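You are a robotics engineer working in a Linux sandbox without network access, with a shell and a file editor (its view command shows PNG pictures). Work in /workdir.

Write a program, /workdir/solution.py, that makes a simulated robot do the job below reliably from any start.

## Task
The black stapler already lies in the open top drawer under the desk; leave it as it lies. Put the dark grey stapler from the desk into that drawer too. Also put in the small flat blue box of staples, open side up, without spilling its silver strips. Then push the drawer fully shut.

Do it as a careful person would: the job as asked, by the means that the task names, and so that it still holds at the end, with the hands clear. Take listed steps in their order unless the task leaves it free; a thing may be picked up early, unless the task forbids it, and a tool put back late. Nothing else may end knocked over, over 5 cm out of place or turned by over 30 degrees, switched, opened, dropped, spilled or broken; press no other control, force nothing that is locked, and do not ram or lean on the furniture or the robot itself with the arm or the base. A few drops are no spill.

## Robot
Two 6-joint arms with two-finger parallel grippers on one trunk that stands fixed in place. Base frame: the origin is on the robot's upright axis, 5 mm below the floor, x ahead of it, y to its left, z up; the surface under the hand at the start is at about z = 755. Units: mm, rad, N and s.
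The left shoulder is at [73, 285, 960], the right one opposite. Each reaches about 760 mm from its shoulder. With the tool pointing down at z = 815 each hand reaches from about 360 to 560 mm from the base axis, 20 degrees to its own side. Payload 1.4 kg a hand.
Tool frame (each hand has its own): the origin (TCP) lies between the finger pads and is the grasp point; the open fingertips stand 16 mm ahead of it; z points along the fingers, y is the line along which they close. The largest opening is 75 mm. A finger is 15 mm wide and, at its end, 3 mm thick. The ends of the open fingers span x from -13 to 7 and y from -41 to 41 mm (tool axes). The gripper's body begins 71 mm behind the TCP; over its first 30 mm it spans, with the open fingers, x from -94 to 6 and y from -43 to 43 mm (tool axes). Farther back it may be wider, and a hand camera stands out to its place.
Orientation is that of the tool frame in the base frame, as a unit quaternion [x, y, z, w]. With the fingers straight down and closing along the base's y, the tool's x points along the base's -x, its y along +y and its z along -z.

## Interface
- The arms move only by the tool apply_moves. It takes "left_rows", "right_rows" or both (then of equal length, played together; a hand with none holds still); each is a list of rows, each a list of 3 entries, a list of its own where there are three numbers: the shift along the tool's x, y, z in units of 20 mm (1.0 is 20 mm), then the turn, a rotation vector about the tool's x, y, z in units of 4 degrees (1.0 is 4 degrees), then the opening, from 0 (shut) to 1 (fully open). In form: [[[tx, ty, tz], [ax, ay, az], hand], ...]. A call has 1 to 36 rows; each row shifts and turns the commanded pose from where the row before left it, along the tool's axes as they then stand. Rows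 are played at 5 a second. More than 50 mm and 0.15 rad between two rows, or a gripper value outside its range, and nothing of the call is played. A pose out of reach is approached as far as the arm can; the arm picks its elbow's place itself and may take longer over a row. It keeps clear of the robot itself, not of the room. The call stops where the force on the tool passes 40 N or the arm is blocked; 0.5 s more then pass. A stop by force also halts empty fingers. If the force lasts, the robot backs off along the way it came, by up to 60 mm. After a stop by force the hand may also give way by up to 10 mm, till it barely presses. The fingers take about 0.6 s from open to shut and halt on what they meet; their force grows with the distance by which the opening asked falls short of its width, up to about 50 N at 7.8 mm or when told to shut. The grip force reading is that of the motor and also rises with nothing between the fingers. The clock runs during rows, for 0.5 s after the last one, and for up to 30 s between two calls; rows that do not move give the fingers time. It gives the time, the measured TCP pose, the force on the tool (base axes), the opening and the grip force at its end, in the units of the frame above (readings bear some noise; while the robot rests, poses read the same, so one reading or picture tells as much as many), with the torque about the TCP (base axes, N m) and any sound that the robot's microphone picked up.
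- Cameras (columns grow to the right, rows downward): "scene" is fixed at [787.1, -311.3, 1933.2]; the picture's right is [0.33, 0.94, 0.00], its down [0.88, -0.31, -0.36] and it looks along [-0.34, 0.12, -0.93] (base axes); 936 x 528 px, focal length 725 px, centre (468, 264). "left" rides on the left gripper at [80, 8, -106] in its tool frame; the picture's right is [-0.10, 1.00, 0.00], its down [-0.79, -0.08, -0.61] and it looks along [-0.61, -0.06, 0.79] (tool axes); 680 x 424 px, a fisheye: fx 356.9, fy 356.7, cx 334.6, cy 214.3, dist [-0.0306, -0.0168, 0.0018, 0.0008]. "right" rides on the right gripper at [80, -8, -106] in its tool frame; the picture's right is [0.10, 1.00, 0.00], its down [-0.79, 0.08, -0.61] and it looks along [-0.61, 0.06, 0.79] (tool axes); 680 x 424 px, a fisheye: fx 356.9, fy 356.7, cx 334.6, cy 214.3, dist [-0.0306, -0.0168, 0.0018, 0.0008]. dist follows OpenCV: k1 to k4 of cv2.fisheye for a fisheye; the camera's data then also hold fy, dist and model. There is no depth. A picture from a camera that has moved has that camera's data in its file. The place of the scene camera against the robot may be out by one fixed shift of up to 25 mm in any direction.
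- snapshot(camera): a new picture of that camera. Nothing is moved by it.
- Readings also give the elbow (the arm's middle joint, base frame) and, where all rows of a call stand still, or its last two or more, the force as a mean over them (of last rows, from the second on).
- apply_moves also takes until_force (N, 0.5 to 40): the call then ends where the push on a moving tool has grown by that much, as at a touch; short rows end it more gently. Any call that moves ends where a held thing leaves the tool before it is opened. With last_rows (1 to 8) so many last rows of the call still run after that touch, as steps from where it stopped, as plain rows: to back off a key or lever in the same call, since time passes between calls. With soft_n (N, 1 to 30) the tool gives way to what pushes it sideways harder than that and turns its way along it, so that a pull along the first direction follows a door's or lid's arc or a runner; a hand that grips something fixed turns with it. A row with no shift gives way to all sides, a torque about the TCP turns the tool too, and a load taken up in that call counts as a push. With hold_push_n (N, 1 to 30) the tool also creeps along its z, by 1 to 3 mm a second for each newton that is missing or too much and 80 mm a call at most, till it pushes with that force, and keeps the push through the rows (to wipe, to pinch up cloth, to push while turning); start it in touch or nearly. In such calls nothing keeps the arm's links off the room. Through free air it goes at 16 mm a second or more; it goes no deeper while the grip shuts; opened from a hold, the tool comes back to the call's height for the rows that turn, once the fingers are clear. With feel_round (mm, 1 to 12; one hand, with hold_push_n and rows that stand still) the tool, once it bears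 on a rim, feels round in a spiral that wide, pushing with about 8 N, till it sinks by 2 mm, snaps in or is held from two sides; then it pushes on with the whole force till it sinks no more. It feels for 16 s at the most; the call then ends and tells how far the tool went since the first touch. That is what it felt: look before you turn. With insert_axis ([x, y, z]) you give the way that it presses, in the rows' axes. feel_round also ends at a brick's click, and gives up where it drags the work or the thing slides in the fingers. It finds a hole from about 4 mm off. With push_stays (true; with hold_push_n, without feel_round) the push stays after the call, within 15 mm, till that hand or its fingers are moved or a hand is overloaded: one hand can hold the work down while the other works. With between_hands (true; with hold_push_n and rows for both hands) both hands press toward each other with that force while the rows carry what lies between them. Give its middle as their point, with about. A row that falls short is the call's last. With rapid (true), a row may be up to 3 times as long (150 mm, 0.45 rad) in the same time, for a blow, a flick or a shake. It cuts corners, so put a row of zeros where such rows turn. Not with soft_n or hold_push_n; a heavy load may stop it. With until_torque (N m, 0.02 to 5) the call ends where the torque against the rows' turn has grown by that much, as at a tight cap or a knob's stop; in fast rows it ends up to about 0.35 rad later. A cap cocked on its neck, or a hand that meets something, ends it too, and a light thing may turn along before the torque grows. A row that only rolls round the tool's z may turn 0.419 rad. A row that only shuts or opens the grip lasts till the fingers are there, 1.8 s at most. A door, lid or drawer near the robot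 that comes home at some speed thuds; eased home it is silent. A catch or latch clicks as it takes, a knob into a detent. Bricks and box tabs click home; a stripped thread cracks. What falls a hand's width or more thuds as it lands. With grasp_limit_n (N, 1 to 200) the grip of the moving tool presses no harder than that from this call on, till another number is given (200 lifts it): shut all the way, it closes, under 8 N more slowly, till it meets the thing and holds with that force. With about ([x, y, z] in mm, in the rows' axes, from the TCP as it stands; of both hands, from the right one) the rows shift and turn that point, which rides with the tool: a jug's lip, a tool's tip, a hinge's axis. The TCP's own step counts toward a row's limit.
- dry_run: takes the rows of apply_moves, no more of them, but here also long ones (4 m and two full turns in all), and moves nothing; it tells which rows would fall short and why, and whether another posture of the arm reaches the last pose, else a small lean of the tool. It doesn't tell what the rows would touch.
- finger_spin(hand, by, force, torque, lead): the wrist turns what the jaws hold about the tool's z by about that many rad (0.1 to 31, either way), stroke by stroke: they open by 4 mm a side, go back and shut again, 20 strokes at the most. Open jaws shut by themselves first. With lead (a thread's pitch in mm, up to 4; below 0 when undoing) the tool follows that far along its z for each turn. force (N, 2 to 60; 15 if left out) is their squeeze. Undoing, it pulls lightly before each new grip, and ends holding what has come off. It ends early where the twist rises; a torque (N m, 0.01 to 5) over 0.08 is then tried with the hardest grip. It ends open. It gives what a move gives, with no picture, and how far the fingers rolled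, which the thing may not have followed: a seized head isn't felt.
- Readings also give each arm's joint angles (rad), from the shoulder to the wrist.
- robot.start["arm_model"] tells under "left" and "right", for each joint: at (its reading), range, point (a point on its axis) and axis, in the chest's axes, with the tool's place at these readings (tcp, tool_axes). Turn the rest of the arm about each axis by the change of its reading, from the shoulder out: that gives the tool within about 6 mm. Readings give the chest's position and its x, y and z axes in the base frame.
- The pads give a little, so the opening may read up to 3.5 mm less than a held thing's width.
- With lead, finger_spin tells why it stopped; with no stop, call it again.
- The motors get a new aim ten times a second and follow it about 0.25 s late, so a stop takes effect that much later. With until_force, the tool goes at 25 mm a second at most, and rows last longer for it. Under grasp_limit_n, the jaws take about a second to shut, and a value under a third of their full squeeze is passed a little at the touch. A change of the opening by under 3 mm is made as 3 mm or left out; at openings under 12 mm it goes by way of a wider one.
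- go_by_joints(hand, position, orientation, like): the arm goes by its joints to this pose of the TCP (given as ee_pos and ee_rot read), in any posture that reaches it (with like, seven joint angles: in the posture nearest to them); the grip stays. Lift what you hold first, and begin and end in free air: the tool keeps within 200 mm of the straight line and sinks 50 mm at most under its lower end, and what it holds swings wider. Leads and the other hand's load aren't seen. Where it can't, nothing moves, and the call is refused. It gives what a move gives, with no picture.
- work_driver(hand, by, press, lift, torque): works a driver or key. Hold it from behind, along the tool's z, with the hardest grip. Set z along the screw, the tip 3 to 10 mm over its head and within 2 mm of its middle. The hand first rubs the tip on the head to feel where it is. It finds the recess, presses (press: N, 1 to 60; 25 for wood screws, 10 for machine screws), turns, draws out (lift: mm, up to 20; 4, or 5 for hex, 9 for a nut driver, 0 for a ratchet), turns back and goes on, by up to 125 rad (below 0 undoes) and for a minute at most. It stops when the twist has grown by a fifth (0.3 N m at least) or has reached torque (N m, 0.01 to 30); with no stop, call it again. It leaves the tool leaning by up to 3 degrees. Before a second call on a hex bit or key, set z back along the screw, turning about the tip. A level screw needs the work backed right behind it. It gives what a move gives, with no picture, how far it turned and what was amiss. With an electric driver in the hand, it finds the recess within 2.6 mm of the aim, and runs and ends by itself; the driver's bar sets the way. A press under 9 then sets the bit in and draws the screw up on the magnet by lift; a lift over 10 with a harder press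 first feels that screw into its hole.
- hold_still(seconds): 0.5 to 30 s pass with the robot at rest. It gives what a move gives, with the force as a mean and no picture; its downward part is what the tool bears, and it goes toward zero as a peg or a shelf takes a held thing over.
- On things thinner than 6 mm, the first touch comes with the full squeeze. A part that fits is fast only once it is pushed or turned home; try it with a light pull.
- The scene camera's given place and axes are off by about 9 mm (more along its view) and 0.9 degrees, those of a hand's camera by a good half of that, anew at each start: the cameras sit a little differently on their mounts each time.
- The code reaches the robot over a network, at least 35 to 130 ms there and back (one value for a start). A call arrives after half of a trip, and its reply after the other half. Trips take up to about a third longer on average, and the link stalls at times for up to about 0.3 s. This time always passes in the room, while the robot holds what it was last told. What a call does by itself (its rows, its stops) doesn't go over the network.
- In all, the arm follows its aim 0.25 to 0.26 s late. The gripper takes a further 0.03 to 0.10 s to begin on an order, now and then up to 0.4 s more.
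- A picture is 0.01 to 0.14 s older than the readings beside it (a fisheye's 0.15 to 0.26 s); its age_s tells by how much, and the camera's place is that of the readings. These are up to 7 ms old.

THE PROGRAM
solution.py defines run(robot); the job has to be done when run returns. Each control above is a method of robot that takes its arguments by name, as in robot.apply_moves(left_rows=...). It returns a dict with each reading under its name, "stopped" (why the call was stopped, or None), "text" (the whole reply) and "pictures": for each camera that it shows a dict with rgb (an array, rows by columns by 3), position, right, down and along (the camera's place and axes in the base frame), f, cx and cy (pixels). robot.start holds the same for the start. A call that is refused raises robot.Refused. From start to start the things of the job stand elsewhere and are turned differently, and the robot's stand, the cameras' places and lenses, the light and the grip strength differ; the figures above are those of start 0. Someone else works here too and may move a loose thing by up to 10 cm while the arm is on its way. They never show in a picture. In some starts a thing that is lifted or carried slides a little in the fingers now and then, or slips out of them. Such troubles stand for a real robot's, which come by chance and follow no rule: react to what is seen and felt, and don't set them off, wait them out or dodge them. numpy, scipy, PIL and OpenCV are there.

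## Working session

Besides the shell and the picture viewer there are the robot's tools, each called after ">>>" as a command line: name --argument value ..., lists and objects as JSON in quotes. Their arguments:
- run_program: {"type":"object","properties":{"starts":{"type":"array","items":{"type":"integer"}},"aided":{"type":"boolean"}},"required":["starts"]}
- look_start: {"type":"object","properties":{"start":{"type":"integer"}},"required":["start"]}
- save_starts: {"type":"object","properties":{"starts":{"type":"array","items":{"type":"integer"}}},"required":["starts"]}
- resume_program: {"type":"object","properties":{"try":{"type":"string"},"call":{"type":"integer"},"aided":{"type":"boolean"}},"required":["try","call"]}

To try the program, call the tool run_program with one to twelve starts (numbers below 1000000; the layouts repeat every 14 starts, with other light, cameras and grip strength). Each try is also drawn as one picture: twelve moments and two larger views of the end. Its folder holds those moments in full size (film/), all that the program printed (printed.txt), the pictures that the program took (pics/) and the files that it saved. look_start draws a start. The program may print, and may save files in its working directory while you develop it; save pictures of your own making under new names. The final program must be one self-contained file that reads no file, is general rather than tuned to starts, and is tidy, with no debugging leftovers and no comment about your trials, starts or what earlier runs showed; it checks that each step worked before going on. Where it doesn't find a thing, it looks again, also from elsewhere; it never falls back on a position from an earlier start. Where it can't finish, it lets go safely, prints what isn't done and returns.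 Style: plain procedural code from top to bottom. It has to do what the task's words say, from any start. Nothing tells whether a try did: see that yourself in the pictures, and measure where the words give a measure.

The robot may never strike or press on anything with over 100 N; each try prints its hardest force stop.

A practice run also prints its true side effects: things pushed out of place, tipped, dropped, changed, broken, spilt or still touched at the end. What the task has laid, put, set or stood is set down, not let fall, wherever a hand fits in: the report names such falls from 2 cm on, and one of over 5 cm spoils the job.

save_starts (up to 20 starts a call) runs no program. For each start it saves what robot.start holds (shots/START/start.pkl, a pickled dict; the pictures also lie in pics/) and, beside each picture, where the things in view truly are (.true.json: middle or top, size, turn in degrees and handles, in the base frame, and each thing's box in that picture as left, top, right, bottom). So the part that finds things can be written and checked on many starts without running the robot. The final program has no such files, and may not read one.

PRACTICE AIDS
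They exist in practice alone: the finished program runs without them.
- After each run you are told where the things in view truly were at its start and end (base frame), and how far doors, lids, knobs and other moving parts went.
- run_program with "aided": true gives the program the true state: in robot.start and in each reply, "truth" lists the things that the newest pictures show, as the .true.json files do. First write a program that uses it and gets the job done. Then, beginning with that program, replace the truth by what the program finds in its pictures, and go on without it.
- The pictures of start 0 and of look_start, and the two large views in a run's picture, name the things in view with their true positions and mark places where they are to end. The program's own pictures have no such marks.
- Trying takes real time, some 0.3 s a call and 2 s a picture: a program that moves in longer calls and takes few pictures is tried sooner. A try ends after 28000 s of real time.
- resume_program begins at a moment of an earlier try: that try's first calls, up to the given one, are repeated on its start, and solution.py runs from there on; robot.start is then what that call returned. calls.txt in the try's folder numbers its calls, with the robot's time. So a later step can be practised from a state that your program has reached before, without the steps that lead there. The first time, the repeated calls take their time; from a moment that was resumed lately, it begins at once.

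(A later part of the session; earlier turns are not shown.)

```bash
cd /workdir; mkdir -p dev; cat > dev/mont.py <<'E'
import pickle,json,cv2,numpy as np
for g in range(0,20,4):
    ims=[]
    for s in range(g,g+4):
        d=pickle.load(open(f'shots/{s}/start.pkl','rb'))
        im=d['pictures']['scene']['rgb'][...,::-1].copy()
        cv2.putText(im,str(s),(10,30),0,1,(0,0,255),2)
        ims.append(im)
    cv2.imwrite(f'dev/m{g}.png',np.vstack([np.hstack(ims[:2]),np.hstack(ims[2:])]))
for s in range(20):
    d=pickle.load(open(f'shots/{s}/start.pkl','rb'))
    T={}
    for c in ['scene','left','right']:
        for t in json.load(open(f'shots/{s}/pics/000_{c}.true.json'))['things']: T.setdefault(t['name'],t)
    p=d['pictures']['scene']
    print(s,'L',d['left_ee_pos'],'R',d['right_ee_pos'],'cam',p['position'],p['along'],p['f'],p['rgb'].shape)
    for n,t in T.items():
        if n in('staple strip','grey stapler magazine','grey stapler tray'):continue
        print('    ',{k:v for k,v in t.items() if k not in('box','moves','tilt')})
E
python3 dev/mont.py
```

```text
0 L [273.5, -10.4, 945.2] R [271.8, -284.6, 966.5] cam [ 787.1 -311.3 1933.2] [-0.3398  0.118  -0.9331] 725.3 (528, 936, 3)
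     {'name': 'grey stapler', 'centre': [236.0, -370.0, 771.0], 'size': [42.0, 138.0, 32.0], 'yaw': 89.0, 'foot_top_z': [755.0, 787.0]}
     {'name': 'top desk drawer', 'top': [525.0, -103.0, 475.0], 'size': [280.0, 320.0], 'yaw': 175.0}
     {'name': 'staple box', 'centre': [415.0, -361.0, 762.0], 'size': [85.0, 66.0, 14.0], 'yaw': 175.0, 'foot_top_z': [755.0, 769.0]}
     {'name': 'top drawer', 'centre': [527.0, -90.0, 502.0], 'handles': [[541.0, 116.0, 562.0]], 'axis': [0.08, 1.0, 0.0], 'now': 341.0, 'shut_open': [0.0, 350.0]}
     {'name': 'grey stapler lever', 'centre': [228.0, -370.0, 799.0], 'handles': [[193.0, -369.0, 813.0]], 'axis': [-0.02, -1.0, 0.0], 'pivot': [293.0, -371.0, 783.0], 'now': -0.0, 'shut_open': [0.0, 10.0]}
     {'name': 'drawer key', 'centre': [388.0, 91.0, 585.0], 'handles': [[391.0, 126.0, 584.0]], 'axis': [-0.08, -1.0, 0.0], 'pivot': [389.0, 104.0, 584.0], 'now': 0.0, 'shut_open': [0.0, 90.0]}
1 L [271.7, 37.7, 933.9] R [330.0, -281.2, 1002.9] cam [ 501.  -357.9 1618. ] [-0.1884  0.2777 -0.942 ] 725.3 (528, 936, 3)
     {'name': 'grey stapler', 'centre': [278.0, -373.0, 761.0], 'size': [42.0, 138.0, 32.0], 'yaw': 93.0, 'foot_top_z': [745.0, 777.0]}
     {'name': 'top desk drawer', 'top': [518.0, -62.0, 465.0], 'size': [280.0, 320.0], 'yaw': 176.0}
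     {'name': 'staple box', 'centre': [411.0, -320.0, 752.0], 'size': [85.0, 66.0, 14.0], 'yaw': 176.0, 'foot_top_z': [745.0, 759.0]}
     {'name': 'top drawer', 'centre': [520.0, -48.0, 492.0], 'handles': [[533.0, 158.0, 552.0]], 'axis': [0.07, 1.0, 0.0], 'now': 341.0, 'shut_open': [0.0, 350.0]}
     {'name': 'grey stapler lever', 'centre': [271.0, -373.0, 789.0], 'handles': [[235.0, -375.0, 803.0]], 'axis': [0.06, -1.0, 0.0], 'pivot': [335.0, -369.0, 773.0], 'now': -0.0, 'shut_open': [0.0, 10.0]}
     {'name': 'grey stapler release button', 'centre': [348.0, -369.0, 760.0], 'handles': [[351.0, -369.0, 760.0]], 'axis': [-1.0, -0.06, 0.0], 'now': -0.0, 'shut_open': [0.0, 3.0]}
     {'name': 'drawer key', 'centre': [379.0, 132.0, 574.0], 'handles': [[382.0, 166.0, 573.0]], 'axis': [-0.07, -1.0, 0.0], 'pivot': [380.0, 144.0, 573.0], 'now': 0.0, 'shut_open': [0.0, 90.0]}
2 L [271.3, 34.7, 939.9] R [296.5, -260.1, 981.8] cam [ 406.9   56.8 1998.3] [-0.0812 -0.1072 -0.9909] 725.3 (528, 936, 3)
     {'name': 'grey stapler', 'centre': [297.0, -283.0, 767.0], 'size': [42.0, 138.0, 32.0], 'yaw': 39.0, 'foot_top_z': [751.0, 783.0]}
     {'name': 'top desk drawer', 'top': [489.0, -16.0, 471.0], 'size': [280.0, 320.0], 'yaw': -176.0}
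     {'name': 'staple box', 'centre': [418.0, -287.0, 758.0], 'size': [85.0, 66.0, 14.0], 'yaw': -176.0, 'foot_top_z': [751.0, 765.0]}
     {'name': 'top drawer', 'centre': [489.0, -3.0, 498.0], 'handles': [[474.0, 203.0, 558.0]], 'axis': [-0.06, 1.0, 0.0], 'now': 341.0, 'shut_open': [0.0, 350.0]}
     {'name': 'grey stapler lever', 'centre': [292.0, -277.0, 795.0], 'handles': [[270.0, -249.0, 809.0]], 'axis': [-0.78, -0.63, 0.0], 'pivot': [333.0, -327.0, 779.0], 'now': -0.0, 'shut_open': [0.0, 10.0]}
     {'name': 'drawer key', 'centre': [325.0, 156.0, 580.0], 'handles': [[323.0, 191.0, 579.0]], 'axis': [0.06, -1.0, 0.0], 'pivot': [324.0, 169.0, 579.0], 'now': 0.0, 'shut_open': [0.0, 90.0]}
3 L [272.4, 17.5, 946.7] R [343.1, -334.2, 946.2] cam [ 446.    96.6 1647.2] [-0.1496 -0.2836 -0.9472] 512.3 (528, 936, 3)
     {'name': 'grey stapler', 'centre': [286.0, -376.0, 773.0], 'size': [42.0, 138.0, 32.0], 'yaw': -11.0, 'foot_top_z': [757.0, 789.0]}
     {'name': 'top desk drawer', 'top': [534.0, -81.0, 478.0], 'size': [280.0, 320.0], 'yaw': 179.0}
     {'name': 'staple box', 'centre': [440.0, -345.0, 764.0], 'size': [85.0, 66.0, 14.0], 'yaw': 179.0, 'foot_top_z': [757.0, 771.0]}
     {'name': 'top drawer', 'centre': [535.0, -67.0, 504.0], 'handles': [[536.0, 139.0, 564.0]], 'axis': [0.02, 1.0, 0.0], 'now': 341.0, 'shut_open': [0.0, 350.0]}
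     {'name': 'grey stapler lever', 'centre': [288.0, -369.0, 801.0], 'handles': [[295.0, -333.0, 815.0]], 'axis': [-0.98, 0.2, 0.0], 'pivot': [275.0, -432.0, 785.0], 'now': -0.0, 'shut_open': [0.0, 10.0]}
     {'name': 'drawer key', 'centre': [385.0, 105.0, 587.0], 'handles': [[385.0, 140.0, 586.0]], 'axis': [-0.02, -1.0, 0.0], 'pivot': [385.0, 118.0, 586.0], 'now': 0.0, 'shut_open': [0.0, 90.0]}
4 L [327.7, 65.7, 938.1] R [314.6, -236.5, 988.2] cam [ 521.3  169.7 1629. ] [-0.1666 -0.3015 -0.9388] 479.4 (528, 936, 3)
     {'name': 'grey stapler', 'centre': [297.0, -256.0, 765.0], 'size': [42.0, 138.0, 32.0], 'yaw': -8.0, 'foot_top_z': [749.0, 781.0]}
     {'name': 'top desk drawer', 'top': [502.0, 41.0, 469.0], 'size': [280.0, 320.0], 'yaw': -176.0}
     {'name': 'staple box', 'centre': [431.0, -230.0, 756.0], 'size': [85.0, 66.0, 14.0], 'yaw': -176.0, 'foot_top_z': [749.0, 763.0]}
     {'name': 'top drawer', 'centre': [503.0, 55.0, 495.0], 'handles': [[487.0, 261.0, 556.0]], 'axis': [-0.06, 1.0, 0.0], 'now': 341.0, 'shut_open': [0.0, 350.0]}
     {'name': 'grey stapler lever', 'centre': [298.0, -248.0, 792.0], 'handles': [[303.0, -213.0, 807.0]], 'axis': [-0.99, 0.13, 0.0], 'pivot': [290.0, -312.0, 777.0], 'now': -0.0, 'shut_open': [0.0, 10.0]}
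     {'name': 'drawer key', 'centre': [339.0, 214.0, 578.0], 'handles': [[336.0, 249.0, 577.0]], 'axis': [0.06, -1.0, 0.0], 'pivot': [338.0, 227.0, 577.0], 'now': 0.0, 'shut_open': [0.0, 90.0]}
5 L [273.1, 16.7, 947.6] R [324.4, -263.6, 994.6] cam [ 307.7   30.9 1697.5] [-0.0889 -0.1364 -0.9866] 484.0 (528, 936, 3)
     {'name': 'grey stapler', 'centre': [219.0, -373.0, 774.0], 'size': [42.0, 138.0, 32.0], 'yaw': 172.0, 'foot_top_z': [758.0, 790.0]}
     {'name': 'top desk drawer', 'top': [463.0, 4.0, 478.0], 'size': [280.0, 320.0], 'yaw': -179.0}
     {'name': 'staple box', 'centre': [379.0, -263.0, 765.0], 'size': [85.0, 66.0, 14.0], 'yaw': -179.0, 'foot_top_z': [758.0, 772.0]}
     {'name': 'top drawer', 'centre': [464.0, 18.0, 505.0], 'handles': [[457.0, 224.0, 565.0]], 'axis': [-0.02, 1.0, 0.0], 'now': 341.0, 'shut_open': [0.0, 350.0]}
     {'name': 'grey stapler release button', 'centre': [229.0, -304.0, 773.0], 'handles': [[229.0, -301.0, 773.0]], 'axis': [-0.14, -0.99, 0.0], 'now': -0.0, 'shut_open': [0.0, 3.0]}
     {'name': 'grey stapler lever', 'centre': [218.0, -380.0, 802.0], 'handles': [[213.0, -416.0, 816.0]], 'axis': [0.99, -0.14, 0.0], 'pivot': [227.0, -316.0, 786.0], 'now': -0.0, 'shut_open': [0.0, 10.0]}
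     {'name': 'drawer key', 'centre': [307.0, 184.0, 587.0], 'handles': [[306.0, 219.0, 586.0]], 'axis': [0.02, -1.0, 0.0], 'pivot': [307.0, 197.0, 586.0], 'now': 0.0, 'shut_open': [0.0, 90.0]}
6 L [315.2, 108.9, 936.2] R [290.0, -164.9, 1021.0] cam [ 408.1 -303.  2004.1] [ 0.0092  0.1786 -0.9839] 725.3 (528, 936, 3)
     {'name': 'grey stapler', 'centre': [299.0, -267.0, 763.0], 'size': [42.0, 138.0, 32.0], 'yaw': -171.0, 'foot_top_z': [747.0, 779.0]}
     {'name': 'top desk drawer', 'top': [534.0, 45.0, 467.0], 'size': [280.0, 320.0], 'yaw': -176.0}
     {'name': 'staple box', 'centre': [467.0, -227.0, 754.0], 'size': [85.0, 66.0, 14.0], 'yaw': -176.0, 'foot_top_z': [747.0, 761.0]}
     {'name': 'top drawer', 'centre': [534.0, 59.0, 494.0], 'handles': [[515.0, 264.0, 554.0]], 'axis': [-0.08, 1.0, 0.0], 'now': 341.0, 'shut_open': [0.0, 350.0]}
     {'name': 'grey stapler lever', 'centre': [300.0, -275.0, 791.0], 'handles': [[305.0, -310.0, 805.0]], 'axis': [0.99, 0.15, 0.0], 'pivot': [290.0, -211.0, 775.0], 'now': -0.0, 'shut_open': [0.0, 10.0]}
     {'name': 'grey stapler release button', 'centre': [288.0, -198.0, 762.0], 'handles': [[287.0, -196.0, 762.0]], 'axis': [0.15, -0.99, 0.0], 'now': -0.0, 'shut_open': [0.0, 3.0]}
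     {'name': 'drawer key', 'centre': [367.0, 215.0, 576.0], 'handles': [[365.0, 249.0, 576.0]], 'axis': [0.08, -1.0, 0.0], 'pivot': [366.0, 227.0, 576.0], 'now': 0.0, 'shut_open': [0.0, 90.0]}
7 L [269.5, -37.5, 943.1] R [296.4, -436.9, 980.9] cam [ 364.8  -48.6 1660. ] [-0.1387 -0.1717 -0.9754] 494.1 (528, 936, 3)
     {'name': 'grey stapler', 'centre': [242.0, -441.0, 768.0], 'size': [42.0, 138.0, 32.0], 'yaw': 54.0, 'foot_top_z': [752.0, 784.0]}
     {'name': 'top desk drawer', 'top': [454.0, -93.0, 472.0], 'size': [280.0, 320.0], 'yaw': 174.0}
     {'name': 'staple box', 'centre': [339.0, -348.0, 759.0], 'size': [85.0, 66.0, 14.0], 'yaw': 174.0, 'foot_top_z': [752.0, 766.0]}
     {'name': 'top drawer', 'centre': [457.0, -80.0, 499.0], 'handles': [[475.0, 126.0, 559.0]], 'axis': [0.11, 0.99, 0.0], 'now': 341.0, 'shut_open': [0.0, 350.0]}
     {'name': 'grey stapler lever', 'centre': [236.0, -436.0, 796.0], 'handles': [[207.0, -415.0, 810.0]], 'axis': [-0.59, -0.81, 0.0], 'pivot': [288.0, -475.0, 780.0], 'now': -0.0, 'shut_open': [0.0, 10.0]}
     {'name': 'drawer key', 'centre': [321.0, 104.0, 581.0], 'handles': [[325.0, 139.0, 580.0]], 'axis': [-0.11, -0.99, 0.0], 'pivot': [323.0, 117.0, 580.0], 'now': 0.0, 'shut_open': [0.0, 90.0]}
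8 L [273.1, 10.1, 935.8] R [302.0, -328.6, 935.0] cam [ 551.7 -196.7 1673.5] [-0.1847 -0.0179 -0.9826] 708.7 (528, 936, 3)
     {'name': 'grey stapler', 'centre': [286.0, -449.0, 763.0], 'size': [42.0, 138.0, 32.0], 'yaw': 47.0, 'foot_top_z': [747.0, 779.0]}
     {'name': 'top desk drawer', 'top': [520.0, -52.0, 467.0], 'size': [280.0, 320.0], 'yaw': -179.0}
     {'name': 'staple box', 'centre': [434.0, -319.0, 754.0], 'size': [85.0, 66.0, 14.0], 'yaw': -179.0, 'foot_top_z': [747.0, 761.0]}
     {'name': 'top drawer', 'centre': [521.0, -38.0, 493.0], 'handles': [[516.0, 168.0, 554.0]], 'axis': [-0.01, 1.0, 0.0], 'now': 341.0, 'shut_open': [0.0, 350.0]}
     {'name': 'grey stapler lever', 'centre': [280.0, -444.0, 791.0], 'handles': [[254.0, -420.0, 805.0]], 'axis': [-0.68, -0.74, 0.0], 'pivot': [328.0, -488.0, 775.0], 'now': -0.0, 'shut_open': [0.0, 10.0]}
     {'name': 'drawer key', 'centre': [365.0, 129.0, 576.0], 'handles': [[365.0, 164.0, 575.0]], 'axis': [0.01, -1.0, 0.0], 'pivot': [365.0, 142.0, 575.0], 'now': 0.0, 'shut_open': [0.0, 90.0]}
9 L [273.4, -4.9, 931.2] R [276.7, -363.4, 929.5] cam [ 523.1 -466.2 1634.6] [-0.2164  0.2448 -0.9451] 725.3 (528, 936, 3)
     {'name': 'grey stapler', 'centre': [301.0, -486.0, 758.0], 'size': [42.0, 138.0, 32.0], 'yaw': -21.0, 'foot_top_z': [742.0, 774.0]}
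     {'name': 'top desk drawer', 'top': [528.0, -105.0, 462.0], 'size': [280.0, 320.0], 'yaw': 175.0}
     {'name': 'staple box', 'centre': [415.0, -361.0, 749.0], 'size': [85.0, 66.0, 14.0], 'yaw': 175.0, 'foot_top_z': [742.0, 756.0]}
     {'name': 'top drawer', 'centre': [530.0, -91.0, 488.0], 'handles': [[546.0, 115.0, 549.0]], 'axis': [0.09, 1.0, 0.0], 'now': 341.0, 'shut_open': [0.0, 350.0]}
     {'name': 'grey stapler lever', 'centre': [304.0, -479.0, 785.0], 'handles': [[317.0, -446.0, 800.0]], 'axis': [-0.93, 0.36, 0.0], 'pivot': [281.0, -540.0, 770.0], 'now': -0.0, 'shut_open': [0.0, 10.0]}
     {'name': 'drawer key', 'centre': [392.0, 91.0, 571.0], 'handles': [[395.0, 126.0, 570.0]], 'axis': [-0.09, -1.0, 0.0], 'pivot': [393.0, 104.0, 570.0], 'now': 0.0, 'shut_open': [0.0, 90.0]}
10 L [274.0, 1.8, 945.0] R [276.9, -280.4, 1026.3] cam [ 590.5 -441.3 1623.6] [-0.3152  0.2772 -0.9076] 725.3 (528, 936, 3)
     {'name': 'grey stapler', 'centre': [297.0, -465.0, 771.0], 'size': [42.0, 138.0, 32.0], 'yaw': 115.0, 'foot_top_z': [755.0, 787.0]}
     {'name': 'top desk drawer', 'top': [518.0, -81.0, 475.0], 'size': [280.0, 320.0], 'yaw': 177.0}
     {'name': 'staple box', 'centre': [415.0, -342.0, 762.0], 'size': [85.0, 66.0, 14.0], 'yaw': 177.0, 'foot_top_z': [755.0, 769.0]}
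     {'name': 'top drawer', 'centre': [520.0, -68.0, 502.0], 'handles': [[529.0, 138.0, 562.0]], 'axis': [0.06, 1.0, 0.0], 'now': 341.0, 'shut_open': [0.0, 350.0]}
     {'name': 'grey stapler lever', 'centre': [290.0, -468.0, 799.0], 'handles': [[258.0, -483.0, 813.0]], 'axis': [0.42, -0.91, 0.0], 'pivot': [349.0, -441.0, 783.0], 'now': -0.0, 'shut_open': [0.0, 10.0]}
     {'name': 'grey stapler release button', 'centre': [361.0, -436.0, 770.0], 'handles': [[363.0, -435.0, 770.0]], 'axis': [-0.91, -0.42, 0.0], 'now': -0.0, 'shut_open': [0.0, 3.0]}
     {'name': 'drawer key', 'centre': [376.0, 110.0, 584.0], 'handles': [[378.0, 144.0, 584.0]], 'axis': [-0.06, -1.0, 0.0], 'pivot': [377.0, 122.0, 584.0], 'now': 0.0, 'shut_open': [0.0, 90.0]}
11 L [266.7, 53.2, 982.5] R [315.4, -236.9, 981.6] cam [ 366.8   45.4 1656.9] [-0.0958 -0.167  -0.9813] 558.7 (528, 936, 3)
     {'name': 'grey stapler', 'centre': [281.0, -301.0, 765.0], 'size': [42.0, 138.0, 32.0], 'yaw': 140.0, 'foot_top_z': [749.0, 781.0]}
     {'name': 'top desk drawer', 'top': [524.0, -42.0, 469.0], 'size': [280.0, 320.0], 'yaw': -178.0}
     {'name': 'staple box', 'centre': [445.0, -310.0, 756.0], 'size': [85.0, 66.0, 14.0], 'yaw': -178.0, 'foot_top_z': [749.0, 763.0]}
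     {'name': 'top drawer', 'centre': [525.0, -28.0, 496.0], 'handles': [[515.0, 178.0, 556.0]], 'axis': [-0.03, 1.0, 0.0], 'now': 341.0, 'shut_open': [0.0, 350.0]}
     {'name': 'grey stapler lever', 'centre': [276.0, -307.0, 793.0], 'handles': [[253.0, -335.0, 807.0]], 'axis': [0.77, -0.64, 0.0], 'pivot': [317.0, -257.0, 777.0], 'now': -0.0, 'shut_open': [0.0, 10.0]}
     {'name': 'grey stapler release button', 'centre': [326.0, -247.0, 765.0], 'handles': [[327.0, -245.0, 764.0]], 'axis': [-0.64, -0.77, 0.0], 'now': -0.0, 'shut_open': [0.0, 3.0]}
     {'name': 'drawer key', 'centre': [365.0, 136.0, 578.0], 'handles': [[364.0, 170.0, 578.0]], 'axis': [0.03, -1.0, 0.0], 'pivot': [365.0, 148.0, 578.0], 'now': 0.0, 'shut_open': [0.0, 90.0]}
12 L [278.9, 182.7, 1021.2] R [358.8, -482.5, 941.3] cam [ 102.7 -261.5 1634.7] [ 0.3105  0.27   -0.9114] 725.3 (528, 936, 3)
     {'name': 'grey stapler', 'centre': [456.0, -211.0, 768.0], 'size': [42.0, 138.0, 32.0], 'yaw': -141.0, 'foot_top_z': [752.0, 784.0]}
     {'name': 'top desk drawer', 'top': [458.0, 200.0, 472.0], 'size': [280.0, 320.0], 'yaw': -141.0}
     {'name': 'staple box', 'centre': [558.0, -61.0, 759.0], 'size': [85.0, 66.0, 14.0], 'yaw': -141.0, 'foot_top_z': [752.0, 766.0]}
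     {'name': 'top drawer', 'centre': [450.0, 211.0, 499.0], 'handles': [[316.0, 369.0, 559.0]], 'axis': [-0.63, 0.77, 0.0], 'now': 341.0, 'shut_open': [0.0, 350.0]}
     {'name': 'invoice top sheet', 'centre': [299.0, -643.0, 752.0], 'corners': [[315.0, -771.0, 752.0], [424.0, -671.0, 752.0], [283.0, -516.0, 752.0], [173.0, -616.0, 752.0]], 'top_z': 752.0, 'own_corners': [[283.0, -516.0, 752.0], [173.0, -616.0, 752.0], [315.0, -771.0, 752.0], [424.0, -671.0, 752.0]], 'lies_open': 1.0}
     {'name': 'invoice bottom sheet', 'centre': [294.0, -644.0, 752.0], 'corners': [[313.0, -771.0, 752.0], [420.0, -668.0, 752.0], [274.0, -517.0, 752.0], [168.0, -619.0, 752.0]], 'top_z': 752.0, 'own_corners': [[274.0, -517.0, 752.0], [168.0, -619.0, 752.0], [313.0, -771.0, 752.0], [420.0, -668.0, 752.0]], 'lies_open': 1.0}
     {'name': 'grey stapler lever', 'centre': [461.0, -217.0, 796.0], 'handles': [[484.0, -245.0, 810.0]], 'axis': [0.77, 0.63, 0.0], 'pivot': [420.0, -167.0, 780.0], 'now': -0.0, 'shut_open': [0.0, 10.0]}
     {'name': 'desk lamp', 'centre': [653.0, -663.0, 980.0], 'size': [170.0, 374.0, 456.0], 'yaw': -51.0, 'foot_top_z': [752.0, 1208.0]}
     {'name': 'grey stapler release button', 'centre': [412.0, -157.0, 767.0], 'handles': [[410.0, -155.0, 767.0]], 'axis': [0.63, -0.77, 0.0], 'now': -0.0, 'shut_open': [0.0, 3.0]}
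     {'name': 'order form top sheet', 'centre': [149.0, -760.0, 752.0], 'corners': [[270.0, -803.0, 752.0], [148.0, -632.0, 752.0], [28.0, -717.0, 752.0], [149.0, -889.0, 752.0]], 'top_z': 752.0, 'own_corners': [[148.0, -632.0, 752.0], [28.0, -717.0, 752.0], [149.0, -889.0, 752.0], [270.0, -803.0, 752.0]], 'lies_open': 1.0}
     {'name': 'order form bottom sheet', 'centre': [144.0, -760.0, 752.0], 'corners': [[266.0, -800.0, 752.0], [140.0, -632.0, 752.0], [22.0, -721.0, 752.0], [148.0, -889.0, 752.0]], 'top_z': 752.0, 'own_corners': [[140.0, -632.0, 752.0], [22.0, -721.0, 752.0], [148.0, -889.0, 752.0], [266.0, -800.0, 752.0]], 'lies_open': 1.0}
     {'name': 'sticky notes', 'centre': [354.0, -837.0, 757.0], 'size': [76.0, 76.0, 10.0], 'yaw': -149.0, 'foot_top_z': [752.0, 762.0]}
     {'name': 'drawer key', 'centre': [224.0, 244.0, 581.0], 'handles': [[202.0, 271.0, 580.0]], 'axis': [0.63, -0.77, 0.0], 'pivot': [216.0, 254.0, 580.0], 'now': 0.0, 'shut_open': [0.0, 90.0]}
     {'name': 'pen pot', 'centre': [492.0, -886.0, 801.0], 'size': [80.0, 80.0, 98.0], 'yaw': -141.0, 'foot_top_z': [752.0, 850.0]}
13 L [273.4, -5.2, 977.5] R [288.8, -320.6, 1004.2] cam [ 389.7  125.5 1642.9] [-0.1527 -0.3094 -0.9386] 483.5 (528, 936, 3)
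     {'name': 'grey stapler', 'centre': [228.0, -417.0, 769.0], 'size': [42.0, 138.0, 32.0], 'yaw': 156.0, 'foot_top_z': [753.0, 785.0]}
     {'name': 'top desk drawer', 'top': [455.0, -47.0, 473.0], 'size': [280.0, 320.0], 'yaw': 177.0}
     {'name': 'staple box', 'centre': [352.0, -307.0, 760.0], 'size': [85.0, 66.0, 14.0], 'yaw': 177.0, 'foot_top_z': [753.0, 767.0]}
     {'name': 'top drawer', 'centre': [456.0, -33.0, 500.0], 'handles': [[464.0, 173.0, 560.0]], 'axis': [0.05, 1.0, 0.0], 'now': 341.0, 'shut_open': [0.0, 350.0]}
     {'name': 'grey stapler release button', 'centre': [257.0, -353.0, 769.0], 'handles': [[258.0, -351.0, 768.0]], 'axis': [-0.41, -0.91, 0.0], 'now': -0.0, 'shut_open': [0.0, 3.0]}
     {'name': 'grey stapler lever', 'centre': [225.0, -424.0, 797.0], 'handles': [[211.0, -457.0, 811.0]], 'axis': [0.91, -0.41, 0.0], 'pivot': [252.0, -365.0, 781.0], 'now': -0.0, 'shut_open': [0.0, 10.0]}
     {'name': 'drawer key', 'centre': [311.0, 144.0, 582.0], 'handles': [[313.0, 178.0, 582.0]], 'axis': [-0.05, -1.0, 0.0], 'pivot': [312.0, 156.0, 582.0], 'now': 0.0, 'shut_open': [0.0, 90.0]}
14 L [271.0, -23.7, 934.5] R [249.0, -306.6, 931.6] cam [ 318.6  -68.3 1663.3] [ 0.0111 -0.1302 -0.9914] 661.0 (528, 936, 3)
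     {'name': 'grey stapler', 'centre': [236.0, -370.0, 760.0], 'size': [42.0, 138.0, 32.0], 'yaw': 89.0, 'foot_top_z': [744.0, 776.0]}
     {'name': 'top desk drawer', 'top': [525.0, -103.0, 464.0], 'size': [280.0, 320.0], 'yaw': 175.0}
     {'name': 'staple box', 'centre': [415.0, -361.0, 751.0], 'size': [85.0, 66.0, 14.0], 'yaw': 175.0, 'foot_top_z': [744.0, 758.0]}
     {'name': 'top drawer', 'centre': [527.0, -90.0, 491.0], 'handles': [[541.0, 116.0, 551.0]], 'axis': [0.08, 1.0, 0.0], 'now': 341.0, 'shut_open': [0.0, 350.0]}
     {'name': 'grey stapler lever', 'centre': [228.0, -370.0, 788.0], 'handles': [[193.0, -369.0, 802.0]], 'axis': [-0.02, -1.0, 0.0], 'pivot': [293.0, -371.0, 772.0], 'now': -0.0, 'shut_open': [0.0, 10.0]}
     {'name': 'drawer key', 'centre': [388.0, 91.0, 573.0], 'handles': [[391.0, 126.0, 572.0]], 'axis': [-0.08, -1.0, 0.0], 'pivot': [389.0, 104.0, 572.0], 'now': 0.0, 'shut_open': [0.0, 90.0]}
15 L [271.8, 37.1, 957.7] R [339.2, -346.5, 970.2] cam [ 452.2   83.9 1635.6] [-0.1712 -0.2521 -0.9524] 494.4 (528, 936, 3)
     {'name': 'grey stapler', 'centre': [278.0, -373.0, 762.0], 'size': [42.0, 138.0, 32.0], 'yaw': 93.0, 'foot_top_z': [746.0, 778.0]}
     {'name': 'top desk drawer', 'top': [518.0, -62.0, 466.0], 'size': [280.0, 320.0], 'yaw': 176.0}
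     {'name': 'staple box', 'centre': [411.0, -320.0, 753.0], 'size': [85.0, 66.0, 14.0], 'yaw': 176.0, 'foot_top_z': [746.0, 760.0]}
     {'name': 'top drawer', 'centre': [520.0, -48.0, 493.0], 'handles': [[533.0, 158.0, 553.0]], 'axis': [0.07, 1.0, 0.0], 'now': 341.0, 'shut_open': [0.0, 350.0]}
     {'name': 'grey stapler lever', 'centre': [271.0, -373.0, 790.0], 'handles': [[235.0, -375.0, 804.0]], 'axis': [0.06, -1.0, 0.0], 'pivot': [335.0, -369.0, 774.0], 'now': -0.0, 'shut_open': [0.0, 10.0]}
     {'name': 'drawer key', 'centre': [379.0, 132.0, 575.0], 'handles': [[382.0, 166.0, 575.0]], 'axis': [-0.07, -1.0, 0.0], 'pivot': [380.0, 144.0, 575.0], 'now': 0.0, 'shut_open': [0.0, 90.0]}
16 L [272.9, 17.6, 935.0] R [330.7, -272.0, 995.6] cam [ 334.8   68.4 1640.1] [-0.0673 -0.1817 -0.9811] 576.3 (528, 936, 3)
     {'name': 'grey stapler', 'centre': [297.0, -283.0, 762.0], 'size': [42.0, 138.0, 32.0], 'yaw': 39.0, 'foot_top_z': [746.0, 778.0]}
     {'name': 'top desk drawer', 'top': [489.0, -17.0, 466.0], 'size': [280.0, 320.0], 'yaw': -176.0}
     {'name': 'staple box', 'centre': [418.0, -288.0, 753.0], 'size': [85.0, 66.0, 14.0], 'yaw': -176.0, 'foot_top_z': [746.0, 760.0]}
     {'name': 'top drawer', 'centre': [489.0, -3.0, 492.0], 'handles': [[474.0, 203.0, 553.0]], 'axis': [-0.06, 1.0, 0.0], 'now': 341.0, 'shut_open': [0.0, 350.0]}
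     {'name': 'grey stapler lever', 'centre': [292.0, -277.0, 790.0], 'handles': [[270.0, -249.0, 804.0]], 'axis': [-0.78, -0.63, 0.0], 'pivot': [333.0, -327.0, 774.0], 'now': -0.0, 'shut_open': [0.0, 10.0]}
     {'name': 'drawer key', 'centre': [325.0, 156.0, 575.0], 'handles': [[323.0, 191.0, 574.0]], 'axis': [0.06, -1.0, 0.0], 'pivot': [324.0, 169.0, 574.0], 'now': 0.0, 'shut_open': [0.0, 90.0]}
17 L [272.9, 1.2, 973.8] R [305.3, -294.4, 947.4] cam [ 502.9 -378.5 1647.6] [-0.1633  0.2708 -0.9487] 725.3 (528, 936, 3)
     {'name': 'grey stapler', 'centre': [286.0, -376.0, 774.0], 'size': [42.0, 138.0, 32.0], 'yaw': -11.0, 'foot_top_z': [758.0, 790.0]}
     {'name': 'top desk drawer', 'top': [534.0, -81.0, 478.0], 'size': [280.0, 320.0], 'yaw': 179.0}
     {'name': 'staple box', 'centre': [440.0, -345.0, 765.0], 'size': [85.0, 66.0, 14.0], 'yaw': 179.0, 'foot_top_z': [758.0, 772.0]}
     {'name': 'top drawer', 'centre': [535.0, -67.0, 505.0], 'handles': [[536.0, 139.0, 565.0]], 'axis': [0.02, 1.0, 0.0], 'now': 341.0, 'shut_open': [0.0, 350.0]}
     {'name': 'grey stapler lever', 'centre': [288.0, -369.0, 802.0], 'handles': [[295.0, -333.0, 816.0]], 'axis': [-0.98, 0.2, 0.0], 'pivot': [275.0, -432.0, 786.0], 'now': -0.0, 'shut_open': [0.0, 10.0]}
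     {'name': 'drawer key', 'centre': [385.0, 105.0, 588.0], 'handles': [[385.0, 140.0, 587.0]], 'axis': [-0.02, -1.0, 0.0], 'pivot': [385.0, 118.0, 587.0], 'now': 0.0, 'shut_open': [0.0, 90.0]}
18 L [268.9, 55.8, 979.4] R [318.9, -231.1, 1018.6] cam [ 410.5  265.5 1981.1] [-0.0895 -0.2412 -0.9663] 725.3 (528, 936, 3)
     {'name': 'grey stapler', 'centre': [297.0, -256.0, 764.0], 'size': [42.0, 138.0, 32.0], 'yaw': -8.0, 'foot_top_z': [748.0, 780.0]}
     {'name': 'top desk drawer', 'top': [502.0, 41.0, 468.0], 'size': [280.0, 320.0], 'yaw': -176.0}
     {'name': 'staple box', 'centre': [431.0, -230.0, 755.0], 'size': [85.0, 66.0, 14.0], 'yaw': -176.0, 'foot_top_z': [748.0, 762.0]}
     {'name': 'top drawer', 'centre': [503.0, 55.0, 494.0], 'handles': [[487.0, 261.0, 555.0]], 'axis': [-0.06, 1.0, 0.0], 'now': 341.0, 'shut_open': [0.0, 350.0]}
     {'name': 'grey stapler lever', 'centre': [298.0, -248.0, 791.0], 'handles': [[303.0, -213.0, 806.0]], 'axis': [-0.99, 0.13, 0.0], 'pivot': [290.0, -312.0, 776.0], 'now': -0.0, 'shut_open': [0.0, 10.0]}
     {'name': 'drawer key', 'centre': [339.0, 214.0, 577.0], 'handles': [[336.0, 249.0, 576.0]], 'axis': [0.06, -1.0, 0.0], 'pivot': [338.0, 227.0, 576.0], 'now': 0.0, 'shut_open': [0.0, 90.0]}
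19 L [269.7, 34.8, 974.5] R [323.4, -225.7, 1003.4] cam [ 411.9  202.1 1646.9] [-0.1695 -0.3392 -0.9253] 472.3 (528, 936, 3)
     {'name': 'grey stapler', 'centre': [219.0, -373.0, 775.0], 'size': [42.0, 138.0, 32.0], 'yaw': 172.0, 'foot_top_z': [759.0, 791.0]}
     {'name': 'top desk drawer', 'top': [463.0, 4.0, 479.0], 'size': [280.0, 320.0], 'yaw': -179.0}
     {'name': 'staple box', 'centre': [379.0, -263.0, 766.0], 'size': [85.0, 66.0, 14.0], 'yaw': -179.0, 'foot_top_z': [759.0, 773.0]}
     {'name': 'top drawer', 'centre': [464.0, 18.0, 506.0], 'handles': [[457.0, 224.0, 566.0]], 'axis': [-0.02, 1.0, 0.0], 'now': 341.0, 'shut_open': [0.0, 350.0]}
     {'name': 'grey stapler release button', 'centre': [229.0, -304.0, 775.0], 'handles': [[229.0, -301.0, 774.0]], 'axis': [-0.14, -0.99, 0.0], 'now': -0.0, 'shut_open': [0.0, 3.0]}
     {'name': 'grey stapler lever', 'centre': [218.0, -380.0, 803.0], 'handles': [[212.0, -416.0, 817.0]], 'axis': [0.99, -0.14, 0.0], 'pivot': [227.0, -316.0, 787.0], 'now': -0.0, 'shut_open': [0.0, 10.0]}
     {'name': 'drawer key', 'centre': [307.0, 184.0, 588.0], 'handles': [[307.0, 219.0, 588.0]], 'axis': [0.02, -1.0, 0.0], 'pivot': [307.0, 197.0, 588.0], 'now': 0.0, 'shut_open': [0.0, 90.0]}
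```

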